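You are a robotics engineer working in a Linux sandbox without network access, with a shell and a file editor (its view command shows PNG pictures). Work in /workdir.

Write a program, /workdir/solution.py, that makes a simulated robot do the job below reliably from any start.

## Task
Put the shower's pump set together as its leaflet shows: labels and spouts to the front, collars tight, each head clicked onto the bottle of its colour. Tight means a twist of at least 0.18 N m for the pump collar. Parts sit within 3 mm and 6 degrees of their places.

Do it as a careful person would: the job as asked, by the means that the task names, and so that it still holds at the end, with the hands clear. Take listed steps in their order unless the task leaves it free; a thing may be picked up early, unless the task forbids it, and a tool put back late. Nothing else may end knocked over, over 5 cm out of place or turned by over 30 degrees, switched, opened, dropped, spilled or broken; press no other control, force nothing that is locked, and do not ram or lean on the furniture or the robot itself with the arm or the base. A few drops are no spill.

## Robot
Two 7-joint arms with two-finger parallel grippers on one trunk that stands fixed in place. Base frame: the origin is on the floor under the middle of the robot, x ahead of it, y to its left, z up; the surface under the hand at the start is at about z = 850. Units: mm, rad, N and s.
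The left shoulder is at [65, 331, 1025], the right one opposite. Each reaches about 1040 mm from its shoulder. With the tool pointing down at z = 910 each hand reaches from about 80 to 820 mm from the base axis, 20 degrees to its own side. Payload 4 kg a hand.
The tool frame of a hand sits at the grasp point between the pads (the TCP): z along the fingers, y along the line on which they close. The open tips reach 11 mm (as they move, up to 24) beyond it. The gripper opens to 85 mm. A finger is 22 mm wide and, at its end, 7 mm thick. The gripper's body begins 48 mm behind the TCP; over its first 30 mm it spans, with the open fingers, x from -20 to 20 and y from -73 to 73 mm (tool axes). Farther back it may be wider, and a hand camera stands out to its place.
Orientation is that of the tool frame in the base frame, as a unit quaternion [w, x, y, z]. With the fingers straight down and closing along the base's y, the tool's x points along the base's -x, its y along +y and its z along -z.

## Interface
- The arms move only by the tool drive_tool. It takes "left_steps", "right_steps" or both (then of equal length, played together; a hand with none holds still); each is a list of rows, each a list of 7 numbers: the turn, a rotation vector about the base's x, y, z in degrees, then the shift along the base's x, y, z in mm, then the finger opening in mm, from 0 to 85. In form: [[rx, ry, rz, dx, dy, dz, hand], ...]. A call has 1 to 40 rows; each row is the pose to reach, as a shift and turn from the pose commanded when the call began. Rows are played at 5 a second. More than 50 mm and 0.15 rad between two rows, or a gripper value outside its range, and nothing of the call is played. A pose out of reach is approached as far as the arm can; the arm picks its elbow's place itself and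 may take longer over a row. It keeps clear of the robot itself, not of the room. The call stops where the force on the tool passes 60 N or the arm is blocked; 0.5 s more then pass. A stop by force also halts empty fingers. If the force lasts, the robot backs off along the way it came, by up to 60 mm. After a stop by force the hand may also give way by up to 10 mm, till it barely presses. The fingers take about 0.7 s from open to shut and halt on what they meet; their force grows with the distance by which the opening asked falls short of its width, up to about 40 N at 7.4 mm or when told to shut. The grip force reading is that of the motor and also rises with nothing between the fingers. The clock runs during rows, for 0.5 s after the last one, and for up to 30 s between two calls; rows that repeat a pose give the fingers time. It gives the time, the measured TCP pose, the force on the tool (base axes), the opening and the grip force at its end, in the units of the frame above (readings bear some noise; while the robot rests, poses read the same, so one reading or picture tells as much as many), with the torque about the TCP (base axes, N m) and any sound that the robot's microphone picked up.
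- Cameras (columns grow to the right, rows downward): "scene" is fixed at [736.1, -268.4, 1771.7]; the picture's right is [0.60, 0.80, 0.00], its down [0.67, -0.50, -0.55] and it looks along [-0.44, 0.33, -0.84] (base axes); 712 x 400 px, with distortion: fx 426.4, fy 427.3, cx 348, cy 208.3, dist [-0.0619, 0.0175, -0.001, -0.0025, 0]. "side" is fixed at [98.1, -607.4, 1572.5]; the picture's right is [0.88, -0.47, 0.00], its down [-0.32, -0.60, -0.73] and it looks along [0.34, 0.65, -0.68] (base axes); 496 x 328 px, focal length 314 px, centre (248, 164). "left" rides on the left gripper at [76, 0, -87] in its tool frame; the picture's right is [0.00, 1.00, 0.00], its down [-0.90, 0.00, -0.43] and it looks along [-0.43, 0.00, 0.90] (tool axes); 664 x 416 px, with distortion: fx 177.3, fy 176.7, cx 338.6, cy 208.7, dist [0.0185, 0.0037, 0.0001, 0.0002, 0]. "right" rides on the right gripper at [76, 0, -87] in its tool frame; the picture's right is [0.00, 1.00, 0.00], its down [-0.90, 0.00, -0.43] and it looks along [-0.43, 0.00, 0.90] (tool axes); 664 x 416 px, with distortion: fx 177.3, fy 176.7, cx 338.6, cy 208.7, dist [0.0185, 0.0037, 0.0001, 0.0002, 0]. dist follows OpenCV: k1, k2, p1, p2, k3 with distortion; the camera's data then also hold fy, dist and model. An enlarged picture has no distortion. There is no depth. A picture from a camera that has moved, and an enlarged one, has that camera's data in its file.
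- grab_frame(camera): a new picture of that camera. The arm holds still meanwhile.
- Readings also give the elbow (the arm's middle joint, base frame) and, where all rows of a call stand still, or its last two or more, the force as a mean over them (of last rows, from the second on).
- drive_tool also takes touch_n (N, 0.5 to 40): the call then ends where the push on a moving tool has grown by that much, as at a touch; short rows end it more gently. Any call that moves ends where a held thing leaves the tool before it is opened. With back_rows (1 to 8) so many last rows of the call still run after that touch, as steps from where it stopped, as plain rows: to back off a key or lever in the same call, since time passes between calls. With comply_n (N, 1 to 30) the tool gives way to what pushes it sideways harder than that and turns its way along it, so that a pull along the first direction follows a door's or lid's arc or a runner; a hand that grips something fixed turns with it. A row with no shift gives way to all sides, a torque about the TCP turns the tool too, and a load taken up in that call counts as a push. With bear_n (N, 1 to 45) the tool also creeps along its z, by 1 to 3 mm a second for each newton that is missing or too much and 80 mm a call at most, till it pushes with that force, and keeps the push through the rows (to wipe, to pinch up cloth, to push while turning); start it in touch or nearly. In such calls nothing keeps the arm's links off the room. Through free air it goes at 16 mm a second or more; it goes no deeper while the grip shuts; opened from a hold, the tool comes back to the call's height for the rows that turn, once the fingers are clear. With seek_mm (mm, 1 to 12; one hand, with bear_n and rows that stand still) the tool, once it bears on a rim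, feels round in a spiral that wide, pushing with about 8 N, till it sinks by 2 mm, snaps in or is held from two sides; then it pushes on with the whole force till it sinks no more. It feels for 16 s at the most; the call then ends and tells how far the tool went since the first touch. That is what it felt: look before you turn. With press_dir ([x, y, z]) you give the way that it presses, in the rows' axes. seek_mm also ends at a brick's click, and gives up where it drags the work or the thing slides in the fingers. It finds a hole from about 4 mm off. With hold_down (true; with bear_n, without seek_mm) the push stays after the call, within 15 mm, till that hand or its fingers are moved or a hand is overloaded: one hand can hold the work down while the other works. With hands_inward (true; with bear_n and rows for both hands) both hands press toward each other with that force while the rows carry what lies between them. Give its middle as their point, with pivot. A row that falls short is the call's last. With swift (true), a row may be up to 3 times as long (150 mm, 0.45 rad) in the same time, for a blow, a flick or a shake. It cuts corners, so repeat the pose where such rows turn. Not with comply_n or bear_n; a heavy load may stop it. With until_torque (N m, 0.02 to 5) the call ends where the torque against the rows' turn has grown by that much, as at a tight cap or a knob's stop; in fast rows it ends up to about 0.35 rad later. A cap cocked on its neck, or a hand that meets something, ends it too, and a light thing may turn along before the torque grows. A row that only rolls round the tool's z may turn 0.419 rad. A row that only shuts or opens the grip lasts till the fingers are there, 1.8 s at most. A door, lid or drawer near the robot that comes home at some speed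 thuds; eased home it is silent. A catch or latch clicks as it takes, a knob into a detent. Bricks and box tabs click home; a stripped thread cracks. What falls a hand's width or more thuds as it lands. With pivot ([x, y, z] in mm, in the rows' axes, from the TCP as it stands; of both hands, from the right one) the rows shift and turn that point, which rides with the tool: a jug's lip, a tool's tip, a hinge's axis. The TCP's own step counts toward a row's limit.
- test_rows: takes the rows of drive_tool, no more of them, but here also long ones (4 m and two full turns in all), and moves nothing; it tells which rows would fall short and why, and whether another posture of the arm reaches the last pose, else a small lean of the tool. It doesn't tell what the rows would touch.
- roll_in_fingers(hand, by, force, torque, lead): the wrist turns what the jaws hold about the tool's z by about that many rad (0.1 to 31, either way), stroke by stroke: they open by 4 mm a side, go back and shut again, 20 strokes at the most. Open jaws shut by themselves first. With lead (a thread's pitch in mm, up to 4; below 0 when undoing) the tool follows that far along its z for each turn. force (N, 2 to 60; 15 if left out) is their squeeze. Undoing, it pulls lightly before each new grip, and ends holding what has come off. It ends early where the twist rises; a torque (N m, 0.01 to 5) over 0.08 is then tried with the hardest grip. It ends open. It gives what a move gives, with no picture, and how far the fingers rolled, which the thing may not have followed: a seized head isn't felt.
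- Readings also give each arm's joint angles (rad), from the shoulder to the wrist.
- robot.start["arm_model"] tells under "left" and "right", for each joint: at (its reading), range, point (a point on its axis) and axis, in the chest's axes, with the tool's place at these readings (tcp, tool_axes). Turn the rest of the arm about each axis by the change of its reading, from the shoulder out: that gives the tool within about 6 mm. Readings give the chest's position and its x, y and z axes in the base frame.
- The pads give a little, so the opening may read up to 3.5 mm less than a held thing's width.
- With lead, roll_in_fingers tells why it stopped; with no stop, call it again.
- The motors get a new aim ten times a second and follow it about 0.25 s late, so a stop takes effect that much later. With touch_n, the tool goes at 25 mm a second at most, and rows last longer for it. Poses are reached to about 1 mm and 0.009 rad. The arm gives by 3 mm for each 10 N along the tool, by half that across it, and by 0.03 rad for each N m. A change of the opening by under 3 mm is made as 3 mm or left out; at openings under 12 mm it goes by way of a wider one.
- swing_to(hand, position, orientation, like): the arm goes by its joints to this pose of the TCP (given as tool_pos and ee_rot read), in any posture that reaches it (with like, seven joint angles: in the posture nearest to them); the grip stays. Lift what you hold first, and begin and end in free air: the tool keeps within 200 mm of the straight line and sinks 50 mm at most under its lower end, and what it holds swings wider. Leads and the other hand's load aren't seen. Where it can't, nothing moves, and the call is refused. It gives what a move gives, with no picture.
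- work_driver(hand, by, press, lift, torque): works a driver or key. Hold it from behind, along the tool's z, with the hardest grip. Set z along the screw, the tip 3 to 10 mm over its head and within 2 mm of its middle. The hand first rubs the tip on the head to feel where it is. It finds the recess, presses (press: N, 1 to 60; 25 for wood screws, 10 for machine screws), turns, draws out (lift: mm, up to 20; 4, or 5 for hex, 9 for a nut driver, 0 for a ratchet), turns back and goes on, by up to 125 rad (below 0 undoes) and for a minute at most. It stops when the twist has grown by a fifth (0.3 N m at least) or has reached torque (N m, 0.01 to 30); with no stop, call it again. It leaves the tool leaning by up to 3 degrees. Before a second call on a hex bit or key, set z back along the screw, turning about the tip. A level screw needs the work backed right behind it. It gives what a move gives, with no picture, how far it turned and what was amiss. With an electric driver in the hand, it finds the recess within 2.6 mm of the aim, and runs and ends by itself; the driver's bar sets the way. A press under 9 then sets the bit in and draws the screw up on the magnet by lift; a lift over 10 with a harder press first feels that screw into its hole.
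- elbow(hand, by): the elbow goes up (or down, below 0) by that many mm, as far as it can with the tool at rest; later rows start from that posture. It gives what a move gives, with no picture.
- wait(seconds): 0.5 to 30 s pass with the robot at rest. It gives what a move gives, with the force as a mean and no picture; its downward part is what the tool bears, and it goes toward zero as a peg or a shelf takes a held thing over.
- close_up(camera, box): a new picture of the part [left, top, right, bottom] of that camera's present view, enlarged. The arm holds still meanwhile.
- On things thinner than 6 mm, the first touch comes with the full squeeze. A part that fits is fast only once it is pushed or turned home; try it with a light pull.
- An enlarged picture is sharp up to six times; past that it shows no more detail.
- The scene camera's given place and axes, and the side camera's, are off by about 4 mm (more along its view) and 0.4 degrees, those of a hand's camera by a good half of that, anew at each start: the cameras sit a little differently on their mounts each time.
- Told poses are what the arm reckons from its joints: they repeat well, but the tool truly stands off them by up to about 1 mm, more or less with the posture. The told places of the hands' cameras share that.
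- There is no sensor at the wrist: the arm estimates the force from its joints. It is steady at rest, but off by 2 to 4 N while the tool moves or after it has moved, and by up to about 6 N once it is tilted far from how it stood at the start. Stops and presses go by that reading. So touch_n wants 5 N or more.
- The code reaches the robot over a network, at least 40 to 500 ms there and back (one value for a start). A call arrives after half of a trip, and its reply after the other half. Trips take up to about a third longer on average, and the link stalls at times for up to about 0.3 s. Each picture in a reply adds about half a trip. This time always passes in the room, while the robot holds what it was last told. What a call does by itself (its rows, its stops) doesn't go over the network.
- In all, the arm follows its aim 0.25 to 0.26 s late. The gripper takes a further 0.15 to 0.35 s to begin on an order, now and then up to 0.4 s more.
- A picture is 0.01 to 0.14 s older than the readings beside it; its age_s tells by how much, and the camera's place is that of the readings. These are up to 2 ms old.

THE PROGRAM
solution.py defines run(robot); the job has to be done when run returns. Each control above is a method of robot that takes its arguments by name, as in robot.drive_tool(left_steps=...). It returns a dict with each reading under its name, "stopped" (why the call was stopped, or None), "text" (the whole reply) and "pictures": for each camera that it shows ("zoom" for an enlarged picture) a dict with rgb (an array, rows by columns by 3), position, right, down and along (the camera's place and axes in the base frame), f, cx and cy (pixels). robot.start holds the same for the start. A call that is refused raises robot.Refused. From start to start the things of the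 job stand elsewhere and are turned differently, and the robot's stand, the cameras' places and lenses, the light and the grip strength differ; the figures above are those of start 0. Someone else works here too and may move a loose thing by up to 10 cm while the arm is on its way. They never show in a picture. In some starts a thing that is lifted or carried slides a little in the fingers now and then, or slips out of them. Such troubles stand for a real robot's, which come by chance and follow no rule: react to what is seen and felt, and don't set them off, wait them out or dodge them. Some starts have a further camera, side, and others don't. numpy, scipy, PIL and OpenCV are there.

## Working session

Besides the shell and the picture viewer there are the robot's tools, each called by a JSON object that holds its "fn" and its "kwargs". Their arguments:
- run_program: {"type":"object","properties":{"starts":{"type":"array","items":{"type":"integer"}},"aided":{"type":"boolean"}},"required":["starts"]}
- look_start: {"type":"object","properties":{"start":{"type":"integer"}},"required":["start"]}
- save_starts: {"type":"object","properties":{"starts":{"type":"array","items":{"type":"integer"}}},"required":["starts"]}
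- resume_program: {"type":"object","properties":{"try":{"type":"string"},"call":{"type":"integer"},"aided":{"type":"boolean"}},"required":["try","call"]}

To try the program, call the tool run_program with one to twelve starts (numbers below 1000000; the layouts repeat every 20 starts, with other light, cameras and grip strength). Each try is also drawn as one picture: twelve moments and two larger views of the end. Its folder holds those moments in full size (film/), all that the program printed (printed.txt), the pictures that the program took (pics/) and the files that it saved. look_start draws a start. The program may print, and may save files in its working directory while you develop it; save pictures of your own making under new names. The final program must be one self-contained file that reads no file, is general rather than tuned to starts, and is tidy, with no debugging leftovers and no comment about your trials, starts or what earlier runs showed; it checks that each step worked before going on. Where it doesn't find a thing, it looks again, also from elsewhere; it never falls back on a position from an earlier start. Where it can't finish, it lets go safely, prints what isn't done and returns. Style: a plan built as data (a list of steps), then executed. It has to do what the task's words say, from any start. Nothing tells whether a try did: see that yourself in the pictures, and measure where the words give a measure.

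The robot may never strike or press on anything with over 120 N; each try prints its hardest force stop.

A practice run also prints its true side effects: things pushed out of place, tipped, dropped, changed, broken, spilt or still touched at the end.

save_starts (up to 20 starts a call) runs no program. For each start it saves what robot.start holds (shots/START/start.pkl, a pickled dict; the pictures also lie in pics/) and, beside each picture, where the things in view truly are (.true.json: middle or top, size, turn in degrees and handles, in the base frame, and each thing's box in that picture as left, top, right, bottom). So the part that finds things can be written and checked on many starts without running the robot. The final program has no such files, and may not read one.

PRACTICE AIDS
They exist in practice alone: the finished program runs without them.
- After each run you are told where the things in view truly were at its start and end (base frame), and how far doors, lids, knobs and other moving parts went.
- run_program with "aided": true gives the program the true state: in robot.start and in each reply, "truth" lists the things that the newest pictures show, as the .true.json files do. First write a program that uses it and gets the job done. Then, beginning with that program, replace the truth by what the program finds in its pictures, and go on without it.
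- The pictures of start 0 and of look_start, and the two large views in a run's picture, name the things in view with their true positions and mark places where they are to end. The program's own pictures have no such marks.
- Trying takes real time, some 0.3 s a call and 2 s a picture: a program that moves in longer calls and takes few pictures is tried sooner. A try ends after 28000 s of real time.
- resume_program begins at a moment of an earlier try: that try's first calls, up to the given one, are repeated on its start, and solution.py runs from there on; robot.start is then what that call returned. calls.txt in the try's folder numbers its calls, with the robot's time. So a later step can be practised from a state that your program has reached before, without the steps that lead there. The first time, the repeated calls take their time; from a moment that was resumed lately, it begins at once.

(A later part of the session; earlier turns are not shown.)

{"fn": "run_program", "kwargs": {"starts": [48,34,35,37,38,56,59,22,46]}}

```text
start 48: the program ran to its end; ended at 1508 s after 753 calls; force stops 0; side effects: none; picture: runs/035_start48/film.png
truly, at the start (base frame, mm): shower caddy base middle [378.0, -8.0, 872.0], turned 162.0 degrees; pump barrel middle [401.0, 199.0, 910.0], turned -90.0 degrees; pump spring middle [503.0, -405.0, 866.0], turned 161.0 degrees; pump piston middle [379.0, -398.0, 877.0], turned 42.0 degrees; empty shampoo bottle middle [482.0, 290.0, 912.0], turned -90.0 degrees; pump barrel middle [400.0, 261.0, 910.0], turned -90.0 degrees; pump spring middle [293.0, -364.0, 866.0], turned -59.0 degrees; pump piston middle [379.0, -269.0, 877.0], turned 83.0 degrees; empty conditioner bottle middle [482.0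, 376.0, 912.0], turned -90.0 degrees; pump barrel middle [401.0, 325.0, 910.0], turned -90.0 degrees; pump spring middle [533.0, -257.0, 861.0], turned 78.0 degrees; pump piston middle [335.0, -285.0, 877.0], turned -44.0 degrees; empty body wash bottle middle [482.0, 204.0, 912.0], turned -90.0 degrees; refill funnel middle [304.0, 193.0, 883.0], turned 0.0 degrees; bottle brush middle [322.0, 310.0, 908.0], turned -90.0 degrees; pump collar middle [414.0, -220.0, 865.0], turned -90.0 degrees
truly, at the end (base frame, mm): shower caddy base middle [378.0, -8.0, 872.0], turned 162.0 degrees; pump barrel middle [298.0, -7.0, 929.0], turned -96.0 degrees; pump spring middle [371.0, -30.0, 957.0], turned 111.0 degrees; pump piston middle [370.0, -31.0, 989.0], turned 37.0 degrees; empty shampoo bottle middle [443.0, -55.0, 925.0], turned 162.0 degrees; pump barrel middle [443.0, -54.0, 929.0], turned -93.0 degrees; pump spring middle [443.0, -54.0, 957.0], turned -37.0 degrees; pump piston middle [443.0, -55.0, 989.0], turned 87.0 degrees; empty conditioner bottle middle [370.0, -31.0, 925.0], turned 162.0 degrees; pump barrel middle [371.0, -31.0, 929.0], turned -92.0 degrees; pump spring middle [299.0, -7.0, 957.0], turned 61.0 degrees; pump piston middle [299.0, -7.0, 989.0], turned -39.0 degrees; empty body wash bottle middle [298.0, -7.0, 925.0], turned 161.0 degrees; refill funnel middle [426.0, 12.0, 896.0], turned -100.0 degrees; bottle brush middle [345.0, 38.0, 921.0], turned -93.0 degrees; pump collar middle [443.0, -55.0, 981.0], turned 103.0 degrees
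#264 to insert the blue bottle: the blue bottle did not go in
#401 to insert the spring of the green bottle: the spring is no longer where it was

start 34: the program ran to its end; ended at 1593 s after 700 calls; force stops 0; side effects: none; picture: runs/035_start34/film.png
truly, at the start (base frame, mm): shower caddy base middle [438.0, -10.0, 872.0], turned -78.0 degrees; pump barrel middle [451.0, 199.0, 910.0], turned -90.0 degrees; pump spring middle [484.0, -431.0, 866.0], turned 147.0 degrees; pump piston middle [371.0, -365.0, 877.0], turned -157.0 degrees; empty shampoo bottle middle [532.0, 290.0, 912.0], turned -90.0 degrees; pump barrel middle [450.0, 262.0, 910.0], turned -90.0 degrees; pump spring middle [529.0, -172.0, 861.0], turned -113.0 degrees; pump piston middle [584.0, -191.0, 872.0], turned 126.0 degrees; empty conditioner bottle middle [532.0, 376.0, 912.0], turned -90.0 degrees; pump barrel middle [451.0, 324.0, 910.0], turned -90.0 degrees; pump spring middle [406.0, -408.0, 866.0], turned 14.0 degrees; pump piston middle [495.0, -398.0, 877.0], turned 136.0 degrees; empty body wash bottle middle [532.0, 204.0, 912.0], turned -90.0 degrees; refill funnel middle [317.0, 234.0, 878.0], turned 170.0 degrees; bottle brush middle [372.0, 310.0, 908.0], turned -90.0 degrees; pump collar middle [464.0, -220.0, 865.0], turned -90.0 degrees
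truly, at the end (base frame, mm): shower caddy base middle [438.0, -10.0, 872.0], turned -78.0 degrees; pump barrel middle [462.0, -5.0, 929.0], turned -84.0 degrees; pump spring middle [462.0, -5.0, 957.0], turned -180.0 degrees; pump piston middle [446.0, 70.0, 989.0], turned -159.0 degrees; empty shampoo bottle middle [445.0, 70.0, 925.0], turned -77.0 degrees; pump barrel middle [446.0, 70.0, 929.0], turned -106.0 degrees; pump spring middle [477.0, -78.0, 957.0], turned -92.0 degrees; pump piston middle [477.0, -79.0, 989.0], turned 127.0 degrees; empty conditioner bottle middle [462.0, -4.0, 925.0], turned -77.0 degrees; pump barrel middle [477.0, -78.0, 929.0], turned -86.0 degrees; pump spring middle [446.0, 70.0, 957.0], turned 11.0 degrees; pump piston middle [462.0, -5.0, 990.0], turned 143.0 degrees; empty body wash bottle middle [477.0, -79.0, 925.0], turned -77.0 degrees; refill funnel middle [396.0, 21.0, 896.0], turned 172.0 degrees; bottle brush middle [414.0, -61.0, 921.0], turned -154.0 degrees; pump collar middle [445.0, 70.0, 981.0], turned 30.0 degrees
#86 to insert the green bottle: the left arm was stopped: stopped in row 6 (left hand): the held thing left the tool; the commanded pose is now the measured one
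#107 to insert the green bottle: the left arm was stopped: stopped in row 5 (left hand): the held thing left the tool; the commanded pose is now the measured one
#206 to insert the blue bottle: the blue bottle did not go in
#508 to insert the collar of the blue bottle: the right arm was stopped: stopped in row 6 (right hand): the held thing left the tool; the commanded pose is now the measured on

start 35: the program ran to its end; ended at 1230 s after 555 calls; force stops 0; side effects: none; picture: runs/035_start35/film.png
truly, at the start (base frame, mm): shower caddy base middle [379.0, 65.0, 872.0], turned 71.0 degrees; pump barrel middle [401.0, 249.0, 910.0], turned -90.0 degrees; pump spring middle [375.0, -379.0, 866.0], turned -31.0 degrees; pump piston middle [266.0, -227.0, 872.0], turned -141.0 degrees; empty shampoo bottle middle [482.0, 340.0, 912.0], turned -90.0 degrees; pump barrel middle [400.0, 311.0, 910.0], turned -90.0 degrees; pump spring middle [533.0, -155.0, 861.0], turned 156.0 degrees; pump piston middle [328.0, -253.0, 877.0], turned 175.0 degrees; empty conditioner bottle middle [482.0, 426.0, 912.0], turned -90.0 degrees; pump barrel middle [401.0, 374.0, 910.0], turned -90.0 degrees; pump spring middle [340.0, -319.0, 866.0], turned -59.0 degrees; pump piston middle [421.0, -207.0, 877.0], turned -168.0 degrees; empty body wash bottle middle [471.0, 261.0, 912.0], turned 80.0 degrees; refill funnel middle [269.0, 352.0, 878.0], turned -120.0 degrees; bottle brush middle [322.0, 360.0, 908.0], turned -90.0 degrees; pump collar middle [414.0, -170.0, 865.0], turned -90.0 degrees
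truly, at the end (base frame, mm): shower caddy base middle [379.0, 65.0, 872.0], turned 71.0 degrees; pump barrel middle [356.0, 73.0, 929.0], turned -84.0 degrees; pump spring middle [382.0, 146.0, 957.0], turned -35.0 degrees; pump piston middle [357.0, 73.0, 989.0], turned -137.0 degrees; empty shampoo bottle middle [332.0, 2.0, 925.0], turned 71.0 degrees; pump barrel middle [332.0, 2.0, 929.0], turned -89.0 degrees; pump spring middle [332.0, 2.0, 957.0], turned 160.0 degrees; pump piston middle [382.0, 145.0, 989.0], turned 176.0 degrees; empty conditioner bottle middle [356.0, 73.0, 925.0], turned 72.0 degrees; pump barrel middle [382.0, 145.0, 929.0], turned -90.0 degrees; pump spring middle [356.0, 73.0, 957.0], turned -63.0 degrees; pump piston middle [332.0, 2.0, 989.0], turned -165.0 degrees; empty body wash bottle middle [382.0, 145.0, 925.0], turned 71.0 degrees; refill funnel middle [398.0, 15.0, 896.0], turned -144.0 degrees; bottle brush middle [426.0, 96.0, 921.0], turned -11.0 degrees; pump collar middle [356.0, 73.0, 981.0], turned 76.0 degrees
#341 to insert the collar of the green bottle: the collar is no longer where it was

start 37: the program ran to its end; ended at 1207 s after 590 calls; force stops 0; side effects: none; picture: runs/035_start37/film.png
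truly, at the start (base frame, mm): shower caddy base middle [532.0, 123.0, 872.0], turned 92.0 degrees; pump barrel middle [451.0, 299.0, 910.0], turned -90.0 degrees; pump spring middle [368.0, -252.0, 866.0], turned 83.0 degrees; pump piston middle [443.0, -314.0, 877.0], turned -47.0 degrees; empty shampoo bottle middle [532.0, 390.0, 912.0], turned -90.0 degrees; pump barrel middle [450.0, 361.0, 910.0], turned -90.0 degrees; pump spring middle [373.0, -90.0, 866.0], turned 24.0 degrees; pump piston middle [334.0, -288.0, 877.0], turned -123.0 degrees; empty conditioner bottle middle [532.0, 476.0, 912.0], turned -90.0 degrees; pump barrel middle [451.0, 424.0, 910.0], turned -90.0 degrees; pump spring middle [492.0, -298.0, 866.0], turned 178.0 degrees; pump piston middle [581.0, -340.0, 872.0], turned -118.0 degrees; empty body wash bottle middle [540.0, 318.0, 912.0], turned -173.0 degrees; refill funnel middle [366.0, 173.0, 878.0], turned 98.0 degrees; bottle brush middle [372.0, 410.0, 908.0], turned -90.0 degrees; pump collar middle [477.0, -114.0, 865.0], turned 81.0 degrees
truly, at the end (base frame, mm): shower caddy base middle [532.0, 123.0, 872.0], turned 92.0 degrees; pump barrel middle [505.0, 198.0, 929.0], turned -90.0 degrees; pump spring middle [511.0, 47.0, 957.0], turned 70.0 degrees; pump piston middle [511.0, 46.0, 990.0], turned -46.0 degrees; empty shampoo bottle middle [511.0, 46.0, 925.0], turned 93.0 degrees; pump barrel middle [511.0, 47.0, 929.0], turned -84.0 degrees; pump spring middle [504.0, 197.0, 957.0], turned 85.0 degrees; pump piston middle [509.0, 122.0, 989.0], turned -105.0 degrees; empty conditioner bottle middle [509.0, 122.0, 925.0], turned 92.0 degrees; pump barrel middle [509.0, 122.0, 929.0], turned -88.0 degrees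; pump spring middle [509.0, 123.0, 957.0], turned 174.0 degrees; pump piston middle [506.0, 198.0, 990.0], turned -99.0 degrees; empty body wash bottle middle [506.0, 198.0, 925.0], turned 93.0 degrees; refill funnel middle [568.0, 85.0, 896.0], turned 66.0 degrees; bottle brush middle [564.0, 169.0, 921.0], turned -175.0 degrees; pump collar middle [506.0, 198.0, 981.0], turned 166.0 degrees

start 38: the program ran to its end; ended at 1096 s after 547 calls; force stops 0; side effects: none; picture: runs/035_start38/film.png
truly, at the start (base frame, mm): shower caddy base middle [499.0, -64.0, 872.0], turned -91.0 degrees; pump barrel middle [451.0, 149.0, 910.0], turned -90.0 degrees; pump spring middle [404.0, -470.0, 866.0], turned -46.0 degrees; pump piston middle [579.0, -225.0, 872.0], turned 152.0 degrees; empty shampoo bottle middle [532.0, 240.0, 912.0], turned -90.0 degrees; pump barrel middle [450.0, 212.0, 910.0], turned -90.0 degrees; pump spring middle [346.0, -328.0, 866.0], turned 85.0 degrees; pump piston middle [410.0, -499.0, 877.0], turned -64.0 degrees; empty conditioner bottle middle [518.0, 338.0, 912.0], turned 6.0 degrees; pump barrel middle [451.0, 275.0, 910.0], turned -90.0 degrees; pump spring middle [512.0, -220.0, 861.0], turned -155.0 degrees; pump piston middle [433.0, -333.0, 877.0], turned -99.0 degrees; empty body wash bottle middle [532.0, 154.0, 912.0], turned -90.0 degrees; refill funnel middle [348.0, 35.0, 878.0], turned 94.0 degrees; bottle brush middle [372.0, 260.0, 908.0], turned -90.0 degrees; pump collar middle [473.0, -293.0, 865.0], turned -90.0 degrees
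truly, at the end (base frame, mm): shower caddy base middle [499.0, -64.0, 872.0], turned -91.0 degrees; pump barrel middle [522.0, -141.0, 929.0], turned -58.0 degrees; pump spring middle [525.0, 11.0, 957.0], turned 1.0 degrees; pump piston middle [522.0, -141.0, 990.0], turned -156.0 degrees; empty shampoo bottle middle [524.0, 11.0, 925.0], turned -90.0 degrees; pump barrel middle [524.0, -64.0, 929.0], turned -90.0 degrees; pump spring middle [523.0, -65.0, 957.0], turned 58.0 degrees; pump piston middle [523.0, -65.0, 989.0], turned -67.0 degrees; empty conditioner bottle middle [524.0, -64.0, 925.0], turned -90.0 degrees; pump barrel middle [525.0, 12.0, 929.0], turned -95.0 degrees; pump spring middle [522.0, -141.0, 957.0], turned -159.0 degrees; pump piston middle [525.0, 11.0, 989.0], turned -99.0 degrees; empty body wash bottle middle [522.0, -141.0, 925.0], turned -90.0 degrees; refill funnel middle [466.0, -24.0, 896.0], turned 98.0 degrees; bottle brush middle [464.0, -109.0, 921.0], turned -173.0 degrees; pump collar middle [524.0, 11.0, 981.0], turned 87.0 degrees

start 56: the program ran to its end; ended at 1176 s after 556 calls; force stops 0; side effects: none; picture: runs/035_start56/film.png
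truly, at the start (base frame, mm): shower caddy base middle [342.0, -67.0, 872.0], turned -177.0 degrees; pump barrel middle [344.0, 201.0, 910.0], turned -92.0 degrees; pump spring middle [324.0, -172.0, 861.0], turned -120.0 degrees; pump piston middle [235.0, -375.0, 877.0], turned 154.0 degrees; empty shampoo bottle middle [440.0, 308.0, 912.0], turned -6.0 degrees; pump barrel middle [346.0, 263.0, 910.0], turned -92.0 degrees; pump spring middle [315.0, -424.0, 866.0], turned 131.0 degrees; pump piston middle [280.0, -217.0, 877.0], turned -23.0 degrees; empty conditioner bottle middle [432.0, 375.0, 912.0], turned -92.0 degrees; pump barrel middle [349.0, 326.0, 910.0], turned -92.0 degrees; pump spring middle [484.0, -378.0, 861.0], turned -54.0 degrees; pump piston middle [272.0, -340.0, 877.0], turned 35.0 degrees; empty body wash bottle middle [425.0, 203.0, 912.0], turned -92.0 degrees; refill funnel middle [225.0, 178.0, 883.0], turned 82.0 degrees; bottle brush middle [269.0, 315.0, 908.0], turned -92.0 degrees; pump collar middle [364.0, -220.0, 865.0], turned -90.0 degrees
truly, at the end (base frame, mm): shower caddy base middle [342.0, -66.0, 872.0], turned -177.0 degrees; pump barrel middle [268.0, -95.0, 929.0], turned -94.0 degrees; pump spring middle [268.0, -94.0, 957.0], turned -89.0 degrees; pump piston middle [419.0, -86.0, 989.0], turned -101.0 degrees; empty shampoo bottle middle [419.0, -86.0, 925.0], turned -175.0 degrees; pump barrel middle [419.0, -86.0, 929.0], turned -90.0 degrees; pump spring middle [345.0, -90.0, 957.0], turned 142.0 degrees; pump piston middle [268.0, -95.0, 989.0], turned -24.0 degrees; empty conditioner bottle middle [344.0, -90.0, 925.0], turned -177.0 degrees; pump barrel middle [344.0, -90.0, 929.0], turned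 -105.0 degrees; pump spring middle [419.0, -86.0, 957.0], turned -34.0 degrees; pump piston middle [344.0, -90.0, 989.0], turned 15.0 degrees; empty body wash bottle middle [268.0, -95.0, 925.0], turned -175.0 degrees; refill funnel middle [380.0, -30.0, 896.0], turned -13.0 degrees; bottle brush middle [295.0, -36.0, 921.0], turned -73.0 degrees; pump collar middle [419.0, -86.0, 981.0], turned 119.0 degrees

start 59: the program ran to its end; ended at 1401 s after 680 calls; force stops 0; side effects: none; picture: runs/035_start59/film.png
truly, at the start (base frame, mm): shower caddy base middle [327.0, 61.0, 872.0], turned 9.0 degrees; pump barrel middle [351.0, 199.0, 910.0], turned -90.0 degrees; pump spring middle [275.0, -297.0, 866.0], turned 46.0 degrees; pump piston middle [380.0, -387.0, 877.0], turned 27.0 degrees; empty shampoo bottle middle [414.0, 278.0, 912.0], turned 109.0 degrees; pump barrel middle [350.0, 261.0, 910.0], turned -90.0 degrees; pump spring middle [234.0, -172.0, 861.0], turned -178.0 degrees; pump piston middle [216.0, -291.0, 872.0], turned 161.0 degrees; empty conditioner bottle middle [432.0, 376.0, 912.0], turned -90.0 degrees; pump barrel middle [351.0, 325.0, 910.0], turned -90.0 degrees; pump spring middle [465.0, -215.0, 866.0], turned -159.0 degrees; pump piston middle [319.0, -297.0, 877.0], turned 147.0 degrees; empty body wash bottle middle [432.0, 204.0, 912.0], turned -90.0 degrees; refill funnel middle [285.0, 195.0, 883.0], turned 8.0 degrees; bottle brush middle [272.0, 310.0, 908.0], turned -90.0 degrees; pump collar middle [364.0, -220.0, 865.0], turned -90.0 degrees
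truly, at the end (base frame, mm): shower caddy base middle [327.0, 61.0, 872.0], turned 9.0 degrees; pump barrel middle [323.0, 85.0, 929.0], turned -103.0 degrees; pump spring middle [323.0, 84.0, 957.0], turned 22.0 degrees; pump piston middle [323.0, 85.0, 989.0], turned 35.0 degrees; empty shampoo bottle middle [248.0, 74.0, 925.0], turned 10.0 degrees; pump barrel middle [248.0, 74.0, 929.0], turned -92.0 degrees; pump spring middle [399.0, 96.0, 957.0], turned -174.0 degrees; pump piston middle [399.0, 96.0, 989.0], turned 164.0 degrees; empty conditioner bottle middle [323.0, 85.0, 925.0], turned 10.0 degrees; pump barrel middle [399.0, 96.0, 929.0], turned -86.0 degrees; pump spring middle [248.0, 74.0, 957.0], turned -147.0 degrees; pump piston middle [248.0, 74.0, 990.0], turned 146.0 degrees; empty body wash bottle middle [399.0, 97.0, 925.0], turned 10.0 degrees; refill funnel middle [292.0, 21.0, 896.0], turned -69.0 degrees; bottle brush middle [376.0, 35.0, 921.0], turned -75.0 degrees; pump collar middle [248.0, 74.0, 981.0], turned 98.0 degrees
#175 to insert the blue bottle: the blue bottle did not go in
#587 to insert the blue head of the blue bottle: the blue head is no longer where it was

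start 22: the program ran to its end; ended at 1133 s after 554 calls; force stops 0; side effects: none; picture: runs/035_start22/film.png
truly, at the start (base frame, mm): shower caddy base middle [352.0, -48.0, 872.0], turned -18.0 degrees; pump barrel middle [351.0, 197.0, 910.0], turned -89.0 degrees; pump spring middle [313.0, -287.0, 866.0], turned 2.0 degrees; pump piston middle [216.0, -206.0, 872.0], turned -102.0 degrees; empty shampoo bottle middle [430.0, 290.0, 912.0], turned -89.0 degrees; pump barrel middle [349.0, 261.0, 910.0], turned -89.0 degrees; pump spring middle [264.0, -377.0, 866.0], turned 172.0 degrees; pump piston middle [318.0, -405.0, 877.0], turned 153.0 degrees; empty conditioner bottle middle [429.0, 376.0, 912.0], turned -89.0 degrees; pump barrel middle [349.0, 323.0, 910.0], turned -89.0 degrees; pump spring middle [264.0, -287.0, 866.0], turned 82.0 degrees; pump piston middle [406.0, -425.0, 877.0], turned 78.0 degrees; empty body wash bottle middle [432.0, 204.0, 912.0], turned -89.0 degrees; refill funnel middle [210.0, 298.0, 878.0], turned -69.0 degrees; bottle brush middle [270.0, 307.0, 908.0], turned -89.0 degrees; pump collar middle [364.0, -220.0, 865.0], turned -90.0 degrees
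truly, at the end (base frame, mm): shower caddy base middle [352.0, -48.0, 872.0], turned -18.0 degrees; pump barrel middle [360.0, -25.0, 929.0], turned -90.0 degrees; pump spring middle [360.0, -26.0, 957.0], turned 18.0 degrees; pump piston middle [360.0, -25.0, 989.0], turned -90.0 degrees; empty shampoo bottle middle [287.0, -1.0, 925.0], turned -17.0 degrees; pump barrel middle [431.0, -49.0, 929.0], turned -74.0 degrees; pump spring middle [287.0, 0.0, 957.0], turned 156.0 degrees; pump piston middle [288.0, -1.0, 989.0], turned 152.0 degrees; empty conditioner bottle middle [359.0, -25.0, 925.0], turned -17.0 degrees; pump barrel middle [287.0, -1.0, 929.0], turned -85.0 degrees; pump spring middle [431.0, -49.0, 957.0], turned 60.0 degrees; pump piston middle [431.0, -48.0, 989.0], turned 83.0 degrees; empty body wash bottle middle [431.0, -49.0, 925.0], turned -17.0 degrees; refill funnel middle [304.0, -67.0, 896.0], turned -168.0 degrees; bottle brush middle [384.0, -94.0, 921.0], turned -89.0 degrees; pump collar middle [287.0, -1.0, 981.0], turned 78.0 degrees

start 46: the program ran to its end; ended at 1454 s after 654 calls; force stops 0; side effects: none; picture: runs/035_start46/film.png
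truly, at the start (base frame, mm): shower caddy base middle [396.0, -24.0, 872.0], turned -161.0 degrees; pump barrel middle [401.0, 149.0, 910.0], turned -90.0 degrees; pump spring middle [307.0, -306.0, 866.0], turned -179.0 degrees; pump piston middle [332.0, -474.0, 877.0], turned 83.0 degrees; empty shampoo bottle middle [482.0, 240.0, 912.0], turned -90.0 degrees; pump barrel middle [400.0, 212.0, 910.0], turned -90.0 degrees; pump spring middle [369.0, -222.0, 861.0], turned 21.0 degrees; pump piston middle [437.0, -454.0, 877.0], turned -104.0 degrees; empty conditioner bottle middle [467.0, 321.0, 912.0], turned -31.0 degrees; pump barrel middle [401.0, 274.0, 910.0], turned -90.0 degrees; pump spring middle [490.0, -386.0, 866.0], turned -140.0 degrees; pump piston middle [285.0, -471.0, 877.0], turned -66.0 degrees; empty body wash bottle middle [482.0, 154.0, 912.0], turned -90.0 degrees; refill funnel middle [321.0, 146.0, 883.0], turned -52.0 degrees; bottle brush middle [322.0, 260.0, 908.0], turned -90.0 degrees; pump collar middle [414.0, -270.0, 865.0], turned -90.0 degrees
truly, at the end (base frame, mm): shower caddy base middle [396.0, -24.0, 872.0], turned -161.0 degrees; pump barrel middle [404.0, -47.0, 929.0], turned -91.0 degrees; pump spring middle [404.0, -47.0, 957.0], turned -171.0 degrees; pump piston middle [476.0, -22.0, 989.0], turned 92.0 degrees; empty shampoo bottle middle [476.0, -22.0, 925.0], turned -160.0 degrees; pump barrel middle [477.0, -22.0, 929.0], turned -91.0 degrees; pump spring middle [332.0, -69.0, 957.0], turned -7.0 degrees; pump piston middle [333.0, -70.0, 989.0], turned -103.0 degrees; empty conditioner bottle middle [404.0, -47.0, 925.0], turned -161.0 degrees; pump barrel middle [332.0, -70.0, 929.0], turned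 -92.0 degrees; pump spring middle [477.0, -22.0, 957.0], turned -69.0 degrees; pump piston middle [404.0, -47.0, 990.0], turned -64.0 degrees; empty body wash bottle middle [332.0, -70.0, 925.0], turned -161.0 degrees; refill funnel middle [423.0, 21.0, 896.0], turned -115.0 degrees; bottle brush middle [342.0, -6.0, 921.0], turned -52.0 degrees; pump collar middle [476.0, -22.0, 981.0], turned 42.0 degrees
#150 to insert the green bottle: the green bottle did not go in
```

```bash
cd /workdir; python dev/chk.py 035 | cut -c1-220 | head -100
```

```text
035_start22 snaps 3 tight 3 {'orange': (0.32, 0.0), 'green': (0.4, -0.1), 'blue': (0.44, -0.4)}
  464 PUSH green head [ 0.74 0.88 -0.41]
  496 PUSH blue head [0.76 0.35 0.3 ]
035_start34 snaps 3 tight 3 {'orange': (0.19, 0.1), 'green': (0.23, 0.4), 'blue': (0.01, 0.3)}
  84 # 84 drive l t 163.0 [532.1, j7 0.286 stopped in row 6 (left hand): the held thing left the tool; the commanded pose is now the measured one
  86 to insert the green bottle: the left arm was stopped: stopped in row 6 (left hand): the held thing left the tool; the commanded pose is now the measur
  96 stray? green bottle [531.66 375.52 854.89] lean [ 0.11 -0.05] yaw -0.1 0.78 1.01 True
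  96 stray? green bottle [531.27 375.44 968.69] lean [ 0.02 -0. ] yaw 87.3 0.56 0.7 True
  96 stray? green bottle [531.64 375.34 855.19] lean [-0. 0.] yaw -90.3 0.77 1.0 True
  96 stray? green bottle [531.63 375.38 855.19] lean [0. 0.] yaw -90.2 0.77 1.0 True
  96 stray? green bottle [531.61 375.66 968.69] lean [0.02 0. ] yaw 90.4 0.53 0.68 True
  96 stray? green bottle [531.64 375.43 855.19] lean [0. 0.] yaw 90.0 0.78 1.01 True
  96 stray? green bottle [531.15 375.83 968.69] lean [-0.02 0. ] yaw -92.0 0.54 0.68 True
  96 stray? green bottle [531.64 375.62 968.69] lean [-0.02 -0. ] yaw -89.5 0.54 0.69 True
  96 stray? green bottle [531.63 375.36 855.19] lean [ 0. -0.] yaw 89.9 0.79 1.02 True
  96 label green bottle [0. 0. 0. 0.]
  98 FOUND green bottle [531.66 375.52 854.89] lean [ 0.11 -0.05] yaw -90.1
  106 # 106 drive l t 223.8 [503.7,j7 -0.169 heard: thud | stopped in row 5 (left hand): the held thing left the tool; the commanded pose is now the measure
  107 to insert the green bottle: the left arm was stopped: stopped in row 5 (left hand): the held thing left the tool; the commanded pose is now the measur
  116 stray? green bottle [510.87 268.35 855.19] lean [-0.16 -0.05] yaw 6.2 0.77 1.07 True
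  116 stray? green bottle [510.79 268.49 968.69] lean [-0. 0.02] yaw -173.9 0.56 0.79 True
  116 stray? green bottle [510.83 268.5 855.19] lean [ 0. -0.] yaw 6.1 0.79 1.09 True
  116 stray? green bottle [510.83 268.5 855.19] lean [0. 0.] yaw 6.1 0.79 1.09 True
  116 stray? green bottle [510.79 268.49 968.69] lean [-0. 0.02] yaw -173.9 0.56 0.79 True
  116 stray? green bottle [512.29 271.92 968.69] lean [-0.02 -0.01] yaw -75.3 0.49 0.71 True
  116 stray? green bottle [510.53 270.04 855.19] lean [0. 0.] yaw 96.9 0.63 0.93 True
  116 stray? green bottle [511.33 268.45 855.19] lean [0. 0.] yaw 0.6 0.56 0.86 True
  116 stray? green bottle [511.01 268.57 855.28] lean [-0.15 -0.06] yaw 7.2 0.77 1.07 True
  116 stray? green bottle [511.82 270.89 968.69] lean [-0. 0.02] yaw -167.9 0.53 0.76 True
035_start35 snaps 3 tight 3 {'orange': (0.3, -0.1), 'green': (-0.08, -0.8), 'blue': (-0.03, -0.3)}
  340 PICK collar [ 411.82 -172.5 855.6 ] lean [-0.02 -0.02] yaw -2.1 moved [-1.53 -3.08 -0. ] 0.04
  341 to insert the collar of the green bottle: the collar is no longer where it was
  352 stray? collar [ 389.63 -212.44 855.58] lean [0.17 0.2 ] yaw 0.0 0.89 1.26 True
  352 stray? collar [ 387.21 -214.74 871.62] lean [-68.84 57.98] yaw 49.9 0.43 0.74 True
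  352 stray? collar [ 386.36 -216.82 872.06] lean [-81.8 41.89] yaw -123.5 0.49 0.81 True
  352 FOUND collar [ 389.63 -212.44 855.58] lean [0.17 0.2 ] yaw 0.0
  436 PUSH orange head [0.76 0.77 0.03]
  467 PUSH green head [ 0.13 0.43 -0.05]
  498 PUSH blue head [-0.41 0.6 -0.08]
035_start37 snaps 3 tight 3 {'orange': (0.49, -0.8), 'green': (0.41, -0.2), 'blue': (0.65, -0.9)}
  59 label blue bottle [0. 0. 0.56 0. ]
  256 BORE 0.79
  310 MEAS piston hold [ 0.75 -0.16 -1.68] [-0.03 -0.03 0. ] base [ 0.61 -0.38 0.03] off [-1.2 1.17 -0.37] [0.78 0.79 0.89 0.7 ]
  319 PUSH piston [ 0.38 0.22 -0.4 ]
  488 PUSH green head [ 0.05 0.26 -0.05]
  502 grasp right 37.7 10 [ 2.41 9.01 26.16] lean [-28.98 7.76] yaw 75.0
  526 INSP blue head [ 0.27 -0.08 0.3 ] lean [-0.59 -0.08] yaw 3.3 0.85
035_start38 snaps 3 tight 3 {'orange': (0.09, -0.2), 'green': (-0.25, -0.1), 'blue': (-0.13, -0.2)}
  399 INSP collar [-0.51 -2.15 0.23] lean [ 0.1 -0.07] yaw -0.0 0.89
  422 PUSH orange head [ 0.77 0.4 -0.04]
  456 PUSH green head [ 1.08 0.52 -0.09]
035_start46 snaps 3 tight 3 {'orange': (0.41, 0.4), 'green': (0.0, -0.5), 'blue': (-0.19, -0.5)}
  34 fixture tray [400.75 238.63 850.05] lean [0. 0.] yaw -0.0 0.5 8
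  150 to insert the green bottle: the green bottle did not go in
  160 stray? green bottle [466.89 321.2 854.97] lean [ 0.22 -0.06] yaw 57.6 0.82 1.15 True
  160 stray? green bottle [466.74 320.99 968.55] lean [0.01 0.02] yaw 147.1 0.58 0.82 True
  160 stray? green bottle [466.78 320.97 855.05] lean [-0. -0.] yaw -32.6 0.81 1.14 True
  160 stray? green bottle [466.78 320.97 855.05] lean [0. 0.] yaw 147.4 0.8 1.13 True
  160 stray? green bottle [466.77 321.09 968.55] lean [-0.01 -0.02] yaw -33.1 0.55 0.79 True
  160 stray? green bottle [466.13 321.5 855.37] lean [0.42 0.42] yaw 147.6 0.81 1.14 True
  160 stray? green bottle [465.55 322.1 855.66] lean [0.81 0.8 ] yaw 147.6 0.78 1.11 True
  160 stray? green bottle [470.15 325.19 968.55] lean [-0.02 0.01] yaw -124.1 0.48 0.69 True
  160 stray? green bottle [469.23 324.72 855.05] lean [ 0. -0.] yaw 57.7 0.55 0.85 True
  160 stray? green bottle [469.5 321.57 855.05] lean [0. 0.] yaw 155.0 0.53 0.82 True
  160 stray? green bottle [470.14 325.2 968.55] lean [-0.01 -0.02] yaw -33.9 0.48 0.69 True
  160 stray? green bottle [465.56 322.1 855.66] lean [0.81 0.79] yaw -122.5 0.79 1.12 True
  160 stray? green bottle [465.02 319.03 968.55] lean [ 0.02 -0.01] yaw 59.5 0.48 0.72 True
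  160 stray? green bottle [466.69 320.89 855.05] lean [-0. 0.] yaw -122.4 0.82 1.15 True
  160 label green bottle [0. 0. 0. 0.]
  162 FOUND green bottle [466.89 321.2 854.97] lean [ 0.22 -0.06] yaw -122.4
  419 MEAS collar hold [ 0.09 -0.02 0.16] [-0. 0.06 -0. ] base [-0.59 -1.04 -0.06] off [ 1.64 -0.86 -0.29] [0.79 0.78 0.85 0.31]
  422 MEAS collar hold [-0.16 -0.02 0.18] [-0.01 -0.26 -0. ] base [0.04 0.32 0.07] off [ 1.45 -0.66 -0.23] [0.81 0.78 0.87 0.33]
  530 PUSH orange head [0.24 0.27 0.16]
  545 PICK green head [ 497.71 -338.86 855.04] lean [0.02 0.02] yaw -100.3 moved [ 2.65 -0.47 -0.02] 0.94
  572 PICK blue head [ 497.78 -270.7 855.08] lean [0.03 0.04] yaw -85.3 moved [ 2.78 -0.21 -0.02] 0.96
  590 PUSH blue head [ 0.51 0.92 -0.05]
035_start48 snaps 3 tight 3 {'orange': (0.21, 0.8), 'green': (0.07, -0.6), 'blue': (0.34, 1.0)}
  264 to insert the blue bottle: the blue bottle did not go in
  274 stray? blue bottle [482.72 204.83 855.4 ] lean [-0.02 0.16] yaw -1.1 0.8 1.1 True
  274 stray? blue bottle [484.42 202.7 969.11] lean [-0.02 0. ] yaw -91.2 0.46 0.67 True
  274 stray? blue bottle [482.87 204.85 855.61] lean [ 0. -0.] yaw 89.0 0.8 1.1 True
  274 stray? blue bottle [482.82 204.78 855.61] lean [0. 0.] yaw -91.2 0.8 1.11 True
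  274 stray? blue bottle [483.18 204.33 969.11] lean [ 0.02 -0. ] yaw 86.0 0.49 0.71 True
  274 stray? blue bottle [482.67 204.78 855.63] lean [0. 0.04] yaw -91.1 0.82 1.12 True
  274 stray? blue bottle [481.5 202.75 969.11] lean [-0.02 0. ] yaw -90.0 0.47 0.67 True
  274 stray? blue bottle [482.87 204.78 855.61] lean [ 0. -0.] yaw 88.8 0.78 1.08 True
  274 stray? blue bottle [481.96 205.13 969.11] lean [0. 0.02] yaw 177.3 0.46 0.67 True
  274 stray? blue bottle [482.87 204.84 855.61] lean [-0. -0.] yaw -1.1 0.79 1.09 True
  274 label blue bottle [0. 0.01 0. 0. ]
  277 FOUND blue bottle [482.72 204.83 855.4 ] lean [-0.02 0.16] yaw -91.1
  400 PICK spring [ 502.82 -403.7 855.63] lean [0.01 0.04] yaw -3.0 moved [-0.22 0.44 0. ] -0.0
  401 to insert the spring of the green bottle: the spring is no longer where it was
  413 stray? spring [ 413.64 -391.3 855.59] lean [-0.02 0.04] yaw -0.0 0.53 0.85 True
  413 stray? spring [ 413.4 -391.46 876.81] lean [0. 0.02] yaw 173.3 0.54 0.86 True
  413 stray? spring [ 413.56 -391.27 855.11] lean [-0. -0.] yaw -2.1 0.58 0.9 True
  413 stray? spring [ 413.4 -391.58 876.9 ] lean [-177.34 -24.95] yaw 176.0 0.48 0.8 True
  413 stray? spring [ 413.14 -391.57 877.02] lean [-94.03 150.83] yaw 171.4 0.49 0.8 True
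  413 stray? spring [ 413.93 -391.13 855.4 ] lean [ 0.92 -2.64] yaw -8.7 0.58 0.9 True
  413 stray? spring [ 413.51 -391.28 855.11] lean [0. 0.] yaw 5.2 0.58 0.9 True
  413 stray? spring [ 413.39 -391.44 876.81] lean [0. 0.02] yaw 177.0 0.53 0.85 True
```

```bash
cd /workdir; python dev/chk.py 035 | grep snaps | cut -c1-150; for s in 48 34 59 46; do echo == $s; grep -nE "^(DOWN|PICK|INSP|PUSH|to insert).*bottle" runs/035_start$s/out.txt | grep -v "of the" | cut -c1-130 | awk '{ if ($1 ~ /DOWN/) {n++; if (n%2==0 ) print} else {n=1; print}}' | head -40; done
```

```text
035_start22 snaps 3 tight 3 {'orange': (0.32, 0.0), 'green': (0.4, -0.1), 'blue': (0.44, -0.4)}
035_start34 snaps 3 tight 3 {'orange': (0.19, 0.1), 'green': (0.23, 0.4), 'blue': (0.01, 0.3)}
035_start35 snaps 3 tight 3 {'orange': (0.3, -0.1), 'green': (-0.08, -0.8), 'blue': (-0.03, -0.3)}
035_start37 snaps 3 tight 3 {'orange': (0.49, -0.8), 'green': (0.41, -0.2), 'blue': (0.65, -0.9)}
035_start38 snaps 3 tight 3 {'orange': (0.09, -0.2), 'green': (-0.25, -0.1), 'blue': (-0.13, -0.2)}
035_start46 snaps 3 tight 3 {'orange': (0.41, 0.4), 'green': (0.0, -0.5), 'blue': (-0.19, -0.5)}
035_start48 snaps 3 tight 3 {'orange': (0.21, 0.8), 'green': (0.07, -0.6), 'blue': (0.34, 1.0)}
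035_start56 snaps 3 tight 3 {'orange': (0.14, -0.1), 'green': (0.58, -0.8), 'blue': (0.33, -1.5)}
035_start59 snaps 3 tight 3 {'orange': (-0.33, 0.0), 'green': (-0.28, 0.1), 'blue': (0.29, -0.3)}
== 48
70:PICK orange bottle [481.83 289.98 855.61] lean [0.06 0.01] yaw -90.0 moved [ 0.04 -0.47 -0.05] 0.82
89:DOWN orange bottle [ 0.22 -0.29 22.98]
103:DOWN orange bottle [-0.33  0.04 23.39]
118:DOWN orange bottle [ 0.29  0.22 23.21]
130:DOWN orange bottle [-0.61 -0.34 23.5 ]
146:DOWN orange bottle [-0.68  0.71 23.24]
162:DOWN orange bottle [-0.73 -0.61 -0.29]
167:INSP orange bottle [0.29 0.69 0.36] lean [-0.2   0.06] yaw -0.2 0.82
175:PICK green bottle [481.57 376.38 855.52] lean [0.1  0.05] yaw -90.2 moved [ 0.03 -0.13 -0.03] 0.81
198:DOWN green bottle [ 0.17  0.81 23.1 ]
213:DOWN green bottle [-0.31  0.22 23.21]
228:DOWN green bottle [ 0.81  0.26 23.06]
240:DOWN green bottle [-0.78 -0.26 22.98]
253:DOWN green bottle [ 0.5   1.18 23.16]
266:DOWN green bottle [-0.26 -0.8  -0.26]
271:INSP green bottle [-0.03  0.2   0.02] lean [-0.06  0.04] yaw 1.0 0.78
278:PICK blue bottle [481.63 204.51 855.56] lean [ 0.14 -0.01] yaw -89.9 moved [-0.04 -0.22 -0.02] 0.83
297:DOWN blue bottle [ 0.39 -0.65 22.73]
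310:DOWN blue bottle [-0.22 -0.01 22.91]
326:DOWN blue bottle [ 1.24  0.32 23.05]
340:DOWN blue bottle [-0.33  0.44 23.03]
355:DOWN blue bottle [ 0.09  1.   23.15]
371:DOWN blue bottle [-0.51 -0.89 23.36]
381:to insert the blue bottle: the blue bottle did not go in
413:PICK blue bottle [482.84 203.9  855.4 ] lean [ 0.11 -0.09] yaw -91.3 moved [ 0.12 -0.93 -0.  ] 0.84
433:DOWN blue bottle [-0.24  0.46 23.04]
447:DOWN blue bottle [-0.2  -0.38 -0.08]
452:INSP blue bottle [-0.11  0.35 -0.13] lean [0.1  0.06] yaw -1.0 0.82
== 34
70:PICK orange bottle [531.69 289.73 855.07] lean [-0.12  0.03] yaw -90.1 moved [-0.34  0.26 -0.02] 0.87
92:DOWN orange bottle [ 0.37  0.13 -0.21]
97:INSP orange bottle [0.19 0.28 0.06] lean [-0.12 -0.11] yaw 0.3 0.83
104:PICK green bottle [531.68 376.15 855.15] lean [0.13 0.06] yaw -90.0 moved [0.53 0.26 0.03] 0.85
110:to insert the green bottle: the left arm was stopped: stopped in row 6 (left hand): the held thing left the tool; the commande
140:PICK green bottle [531.46 376.36 854.92] lean [ 0.17 -0.19] yaw -90.4 moved [-0.2   0.84  0.03] 0.88
147:to insert the green bottle: the left arm was stopped: stopped in row 5 (left hand): the held thing left the tool; the commande
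178:PICK green bottle [510.63 268.93 855.21] lean [-0.02 -0.08] yaw -84.7 moved [-0.25  0.58  0.02] 0.84
197:DOWN green bottle [-0.14  0.18  0.07]
202:INSP green bottle [-0.07 -0.5  -0.4 ] lean [-0.01 -0.11] yaw 1.3 0.83
209:PICK blue bottle [531.72 204.34 855.13] lean [0.21 0.06] yaw -90.2 moved [0.36 0.37 0.  ] 0.84
228:DOWN blue bottle [ 0.3   0.18 23.14]
243:DOWN blue bottle [ 0.68  0.11 23.83]
259:DOWN blue bottle [ 0.83  0.69 23.6 ]
273:DOWN blue bottle [-0.37 -0.17 23.41]
285:DOWN blue bottle [-0.27  1.02 23.52]
297:DOWN blue bottle [ 0.16 -0.39 23.49]
307:to insert the blue bottle: the blue bottle did not go in
336:PICK blue bottle [532.51 203.54 854.98] lean [-0.17 -0.08] yaw -86.9 moved [-0.17  0.29  0.01] 0.85
355:DOWN blue bottle [ 0.27  0.26 -0.44]
360:INSP blue bottle [-0.5  -0.33  0.07] lean [-0.62  0.38] yaw 0.4 0.78
== 59
75:PICK orange bottle [414.08 277.29 855.45] lean [-0.04 -0.09] yaw 109.5 moved [ 0.02  0.22 -0.01] 0.88
95:DOWN orange bottle [ 0.36  0.68 -0.09]
100:INSP orange bottle [ 0.52  0.23 -0.1 ] lean [-0.28 -0.04] yaw -0.5 0.83
107:PICK green bottle [431.84 375.37 855.42] lean [-0.16  0.2 ] yaw -89.8 moved [-0.09  0.29 -0.01] 0.84
126:DOWN green bottle [-0.25  0.49  1.46]
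131:INSP green bottle [ 0.41 -0.41 -0.09] lean [-0.37 -0.46] yaw -0.5 0.83
138:PICK blue bottle [432.13 203.1  855.53] lean [-0.29 -0.24] yaw -89.9 moved [0.04 0.37 0.04] 0.89
158:DOWN blue bottle [-0.03 -0.29 23.43]
173:DOWN blue bottle [-0.39  0.58 23.56]
185:DOWN blue bottle [ 1.09 -0.36 23.17]
201:DOWN blue bottle [-0.65 -0.28 22.66]
217:DOWN blue bottle [ 0.2   0.76 23.05]
232:DOWN blue bottle [-0.34 -0.51 23.26]
242:to insert the blue bottle: the blue bottle did not go in
273:PICK blue bottle [433.65 198.7  855.49] lean [-0.22  0.07] yaw -99.9 moved [-0.46  0.8  -0.01] 0.84
293:DOWN blue bottle [-0.2  -0.16 -0.26]
298:INSP blue bottle [-0.28  0.27  0.06] lean [-0.27  0.13] yaw -0.2 0.78
== 46
72:PICK orange bottle [481.71 240.04 854.99] lean [-0.09 -0.1 ] yaw -89.7 moved [-0.55 -0.1  -0.01] 0.82
95:DOWN orange bottle [-0.12 -0.2   0.42]
100:INSP orange bottle [0.33 0.75 0.7 ] lean [ 0.16 -0.08] yaw -1.0 0.8
107:PICK green bottle [466.77 321.34 855.02] lean [0.27 0.02] yaw -30.6 moved [ 0.32 -0.42  0.02] 0.84
130:DOWN green bottle [ 0.15  0.06 22.61]
144:DOWN green bottle [ 0.07 -0.24 22.82]
157:DOWN green bottle [ 0.99 -0.2  23.45]
169:DOWN green bottle [-0.56  0.37 23.32]
181:DOWN green bottle [-0.08 -0.09 22.7 ]
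196:DOWN green bottle [ 0.11 -0.36 23.79]
206:to insert the green bottle: the green bottle did not go in
241:PICK green bottle [466.88 321.05 854.98] lean [ 0.12 -0.2 ] yaw -122.4 moved [-0.01 -0.15  0.01] 0.86
260:DOWN green bottle [ 0.07 -0.51 -0.02]
265:INSP green bottle [0.03 0.07 0.27] lean [0.21 0.5 ] yaw 0.9 0.76
272:PICK blue bottle [481.92 154.35 855.08] lean [ 0.12 -0.25] yaw -89.8 moved [-0.66 -0.17  0.03] 0.82
291:DOWN blue bottle [ 0.68 -0.62  0.25]
296:INSP blue bottle [-0.05  0.6   0.11] lean [ 0.46 -0.02] yaw -1.0 0.82
```

```bash
cd /workdir; cat src/40_arm.py
```

```text
# ---------------------------------------------------------------------------
# The arms.
# ---------------------------------------------------------------------------

FINGERS_DOWN = turn(x=180)


def tool_pose(position, azimuth, tilt=(0, 0, 0)):
    """Fingers down with the camera toward the azimuth, then tilted by a turn vector."""
    return shift(*position) @ turn(*tilt) @ turn(z=azimuth) @ FINGERS_DOWN


def azimuth_and_tilt(pose):
    tilt = turn_onto(-UP, pose[:3, 2])
    return heading((tilt.T @ pose)[:3, 0]), turn_vector(tilt)


class Arm:
    """One arm with its camera. It keeps the commanded pose, to which all rows refer."""

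    def __init__(self, robot, side, readings):
        self.robot, self.side, self.readings = robot, side, readings
        self.sign = 1 if side == "left" else -1
        model = readings["arm_model"][side]
        joints = np.array([*model["point"][1::2], model["tcp"]])
        self.shoulder = joints[0] + readings["chest position"]
        self.links = norm(np.diff(joints, axis=0), axis=1)
        self.aim = self.pose
        self.grip = min(85.0, self.opening)
        self.heard = ""
        self.camera = Camera(inv(self.pose) @ picture_pose(readings["pictures"][side]))

    def read(self, name):
        return np.array(self.readings[f"{self.side}_{name}"], float)

    @property
    def pose(self):
        pose = shift(*self.read("tool_pos"))
        pose[:3, :3] = Rotation.from_quat(np.roll(self.read("ee_rot"), -1)).as_matrix()
        return pose

    @property
    def opening(self):
        return float(self.read("opening"))

    def call(self, control, **arguments):
        try:
            reply = getattr(self.robot, control)(**arguments)
        except self.robot.Refused as refusal:
            raise Trouble(f"{control} was refused: {refusal}") from refusal
        self.readings.update(reply)
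        self.heard += str(reply.get("heard") or "")
        return reply

    def wrist(self, pose):
        """From the shoulder to the wrist at that pose."""
        return carry(pose, -self.links[2] * UP) - self.shoulder

    def forearm(self, pose):
        """The forearm's direction in the tool frame at that pose, with the elbow up."""
        (upper, fore, _), wrist = self.links, self.wrist(pose)
        way, along = unit(wrist), min(upper, (upper**2 - fore**2 + wrist @ wrist) / (2 * norm(wrist)))
        elbow = way * along + unit(UP - way * way[2]) * np.sqrt(upper**2 - along**2)
        return unit(wrist - elbow) @ pose[:3, :3]

    def wrist_turn(self, pose):
        """About how far the last joint is from the middle of its range at that pose."""
        return heading(self.forearm(pose))

    def reaches(self, pose):
        """Whether the arm gets to the pose with its joints well within range."""
        if not 265 < norm(self.wrist(pose)) < sum(self.links[:2]) - 15:
            return False
        return angle_between(self.forearm(pose), UP) < 112 and abs(self.wrist_turn(pose)) < 135

    def eased(self, pose, foot=(0, 0, 0)):
        """The pose, leaned about a point of the tool frame as far as it takes to be in reach."""
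        axis = unit(np.cross(pose[:3, 3] - self.shoulder, UP))
        leaned = (nudged(pose, (0, 0, 0, *(lean * axis)), foot) for lean in around(45, 3))
        return next(filter(self.reaches, leaned), pose)

    def play(self, poses, **options):
        rows = [[*turn_vector(pose @ inv(self.aim)), *(pose - self.aim)[:3, 3], self.grip] for pose in poses]
        reply = self.call("drive_tool", **{f"{self.side}_steps": np.array(rows).tolist()}, **options)
        self.aim = self.pose if reply["stopped"] else poses[-1]
        return reply

    def way_to(self, goal, step):
        """Poses along a straight line, turning the way round that the last joint allows."""
        (start, tilt), (end, end_tilt) = azimuth_and_tilt(self.aim), azimuth_and_tilt(goal)

        def way(by):
            first, last = np.r_[self.aim[:3, 3], start, tilt], np.r_[goal[:3, 3], start + by, end_tilt]
            count = int(max(norm((last - first)[:3]) / step, (abs(by) + norm(end_tilt - tilt)) / 8)) + 1
            return [tool_pose(p[:3], p[3], p[4:]) for p in np.linspace(first, last, count + 1)[1:]]

        now, by = -self.sign * np.degrees(self.read("joint angles")[6]), wrap(end - start)
        then = np.unwrap([now, *map(self.wrist_turn, way(by))], period=360)[-1]
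        return way(by + wrap(then) - then)

    def move(self, goal, step=35.0, grip=None):
        """Goes to the goal through free air."""
        if grip is not None:
            self.grip = float(grip)
        for _ in range(2):
            poses = self.way_to(goal, step) + [goal]
            for chunk in np.array_split(poses, (len(poses) + 20) // 21):
                if stopped := self.play(chunk)["stopped"]:
                    raise Trouble(f"the {self.side} arm was stopped: {stopped}")
            error = np.r_[(self.pose - goal)[:3, 3], turn_vector(self.pose @ inv(goal))]
            if norm(error[:3]) < 2.5 and norm(error[3:]) < 2:
                self.aim = nudged(goal, 0.3 * error)
                return
            self.aim = self.pose
        raise Trouble(f"the {self.side} arm fell short of its goal")

    def feel(self, goal, force, step=1.5):
        """Goes slowly toward the goal until it meets that force; gives how far it stays short."""
        way = (goal - self.aim)[:3, 3]
        reply = self.play(self.way_to(goal, max(step, norm(way) / 37)) + [goal], touch_n=force)
        if "left the tool" in str(reply["stopped"]):
            raise Trouble(f"the {self.side} hand has lost what it held")
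        return (goal - self.pose)[:3, 3] @ unit(way)

    def approach(self, goal):
        """Goes on to a goal near things; a first touch may be a false one, a second is not."""
        if all(self.feel(goal, 8, step) > 2 for step in (5, 2)):
            raise Trouble(f"the {self.side} hand met something on its way")

    def bear_down(self):
        """From a touch, presses down a little harder than any push fit needs, and eases off again."""
        self.play([self.aim] * 20, bear_n=45)
        self.play([shift(z=height) @ self.aim for height in (-2, -4, -4, -4, *range(0, 51, 5))])
        self.aim = self.pose

    def step(self, way, step=10.0):
        self.move(shift(*way) @ self.aim, step)

    def home_in(self, goal, point):
        """Comes down onto the goal in small steps until a point of the tool frame is in line.

        Gives the shift by which the aim has to lie off the goal for that.
        """
        if norm((goal - self.aim)[:2, 3]) > 2 or norm(turn_vector(goal @ inv(self.aim))) > 2:
            self.move(shift(z=3) @ goal, 5)
        bias = np.zeros(3)
        for count, height in enumerate((1.5, 0, 1.5, 0, 1.5, 0)):
            self.play([shift(*(bias + UP * height)) @ goal])
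            error = (carry(self.pose, point) - carry(goal, point)) * (1, 1, 0)
            if count and norm(error) < 0.3 + 0.03 * count:
                break
            bias -= 0.5 * error
        print("homed", count, error, bias)  # DEV
        return shift(*bias)

    def over(self, pose, height, foot):
        return self.eased(shift(z=max(0.0, height - carry(pose, foot)[2])) @ pose, foot)

    def climb(self, height, foot=(0, 0, 0)):
        """Goes up until the foot, a point of the tool frame, is at that height or above it."""
        if carry(self.aim, foot)[2] < height - 5:
            self.move(self.over(self.aim, height, foot), 25.0)

    def travel(self, goal, height, grip=None, foot=(0, 0, 0)):
        """Goes up to the height, across, and down to the goal."""
        wound = abs(self.read("joint angles")[0] - self.easy_joints(self.aim)[0]) > 0.9
        height += 60 * wound
        over = self.over(goal, height, foot)
        self.climb(height, foot)
        if wound:
            self.swing(over)
        self.move(over, grip=grip)
        if not np.allclose(over, goal):
            self.move(goal, 25.0)

    def easy_joints(self, pose):
        """Roughly the joint angles for that pose with the elbow straight up."""
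        joints = self.read("joint angles") * (0, 0, 0, 1, 0, 1, 0)
        joints[[0, 6]] = -self.sign * np.radians([heading(self.wrist(pose)), self.wrist_turn(pose)])
        return joints

    def swing(self, goal):
        """Goes there by the joints, which unwinds a shoulder that has turned against the upper arm."""
        with contextlib.suppress(Trouble):
            self.call(
                "swing_to",
                hand=self.side,
                position=goal[:3, 3].tolist(),
                orientation=np.roll(Rotation.from_matrix(goal[:3, :3]).as_quat(), 1).tolist(),
                like=self.easy_joints(goal).tolist(),
            )
            self.aim = self.pose

    def set_grip(self, opening):
        self.grip = float(opening)
        self.play([self.aim] * 3)

    def look(self, point, width):
        """A close-up of the point that is at least that wide there, as far as the lens allows."""
        lens = self.robot.start["pictures"][self.side]
        size = np.array(lens["rgb"].shape[1::-1], float)
        seen = carry(inv(self.pose @ self.camera.mount), point)
        depth = max(seen[2], 20.0)
        half = size / 2 / np.clip(size[0] * depth / (lens["f"] * width), 1.3, 6.0)
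        middle = np.clip(seen[:2] / depth * lens["f"] + (lens["cx"], lens["cy"]), half, size - half)
        box = [int(round(edge)) for edge in (*(middle - half), *(middle + half))]
        picture = self.call("close_up", camera=self.side, box=box)["pictures"]["zoom"]
        tool = picture_pose(picture) @ inv(self.camera.told)
        tool[:3, 3] = self.read("tool_pos")
        return View(picture, self.camera, tool, self.opening)
```

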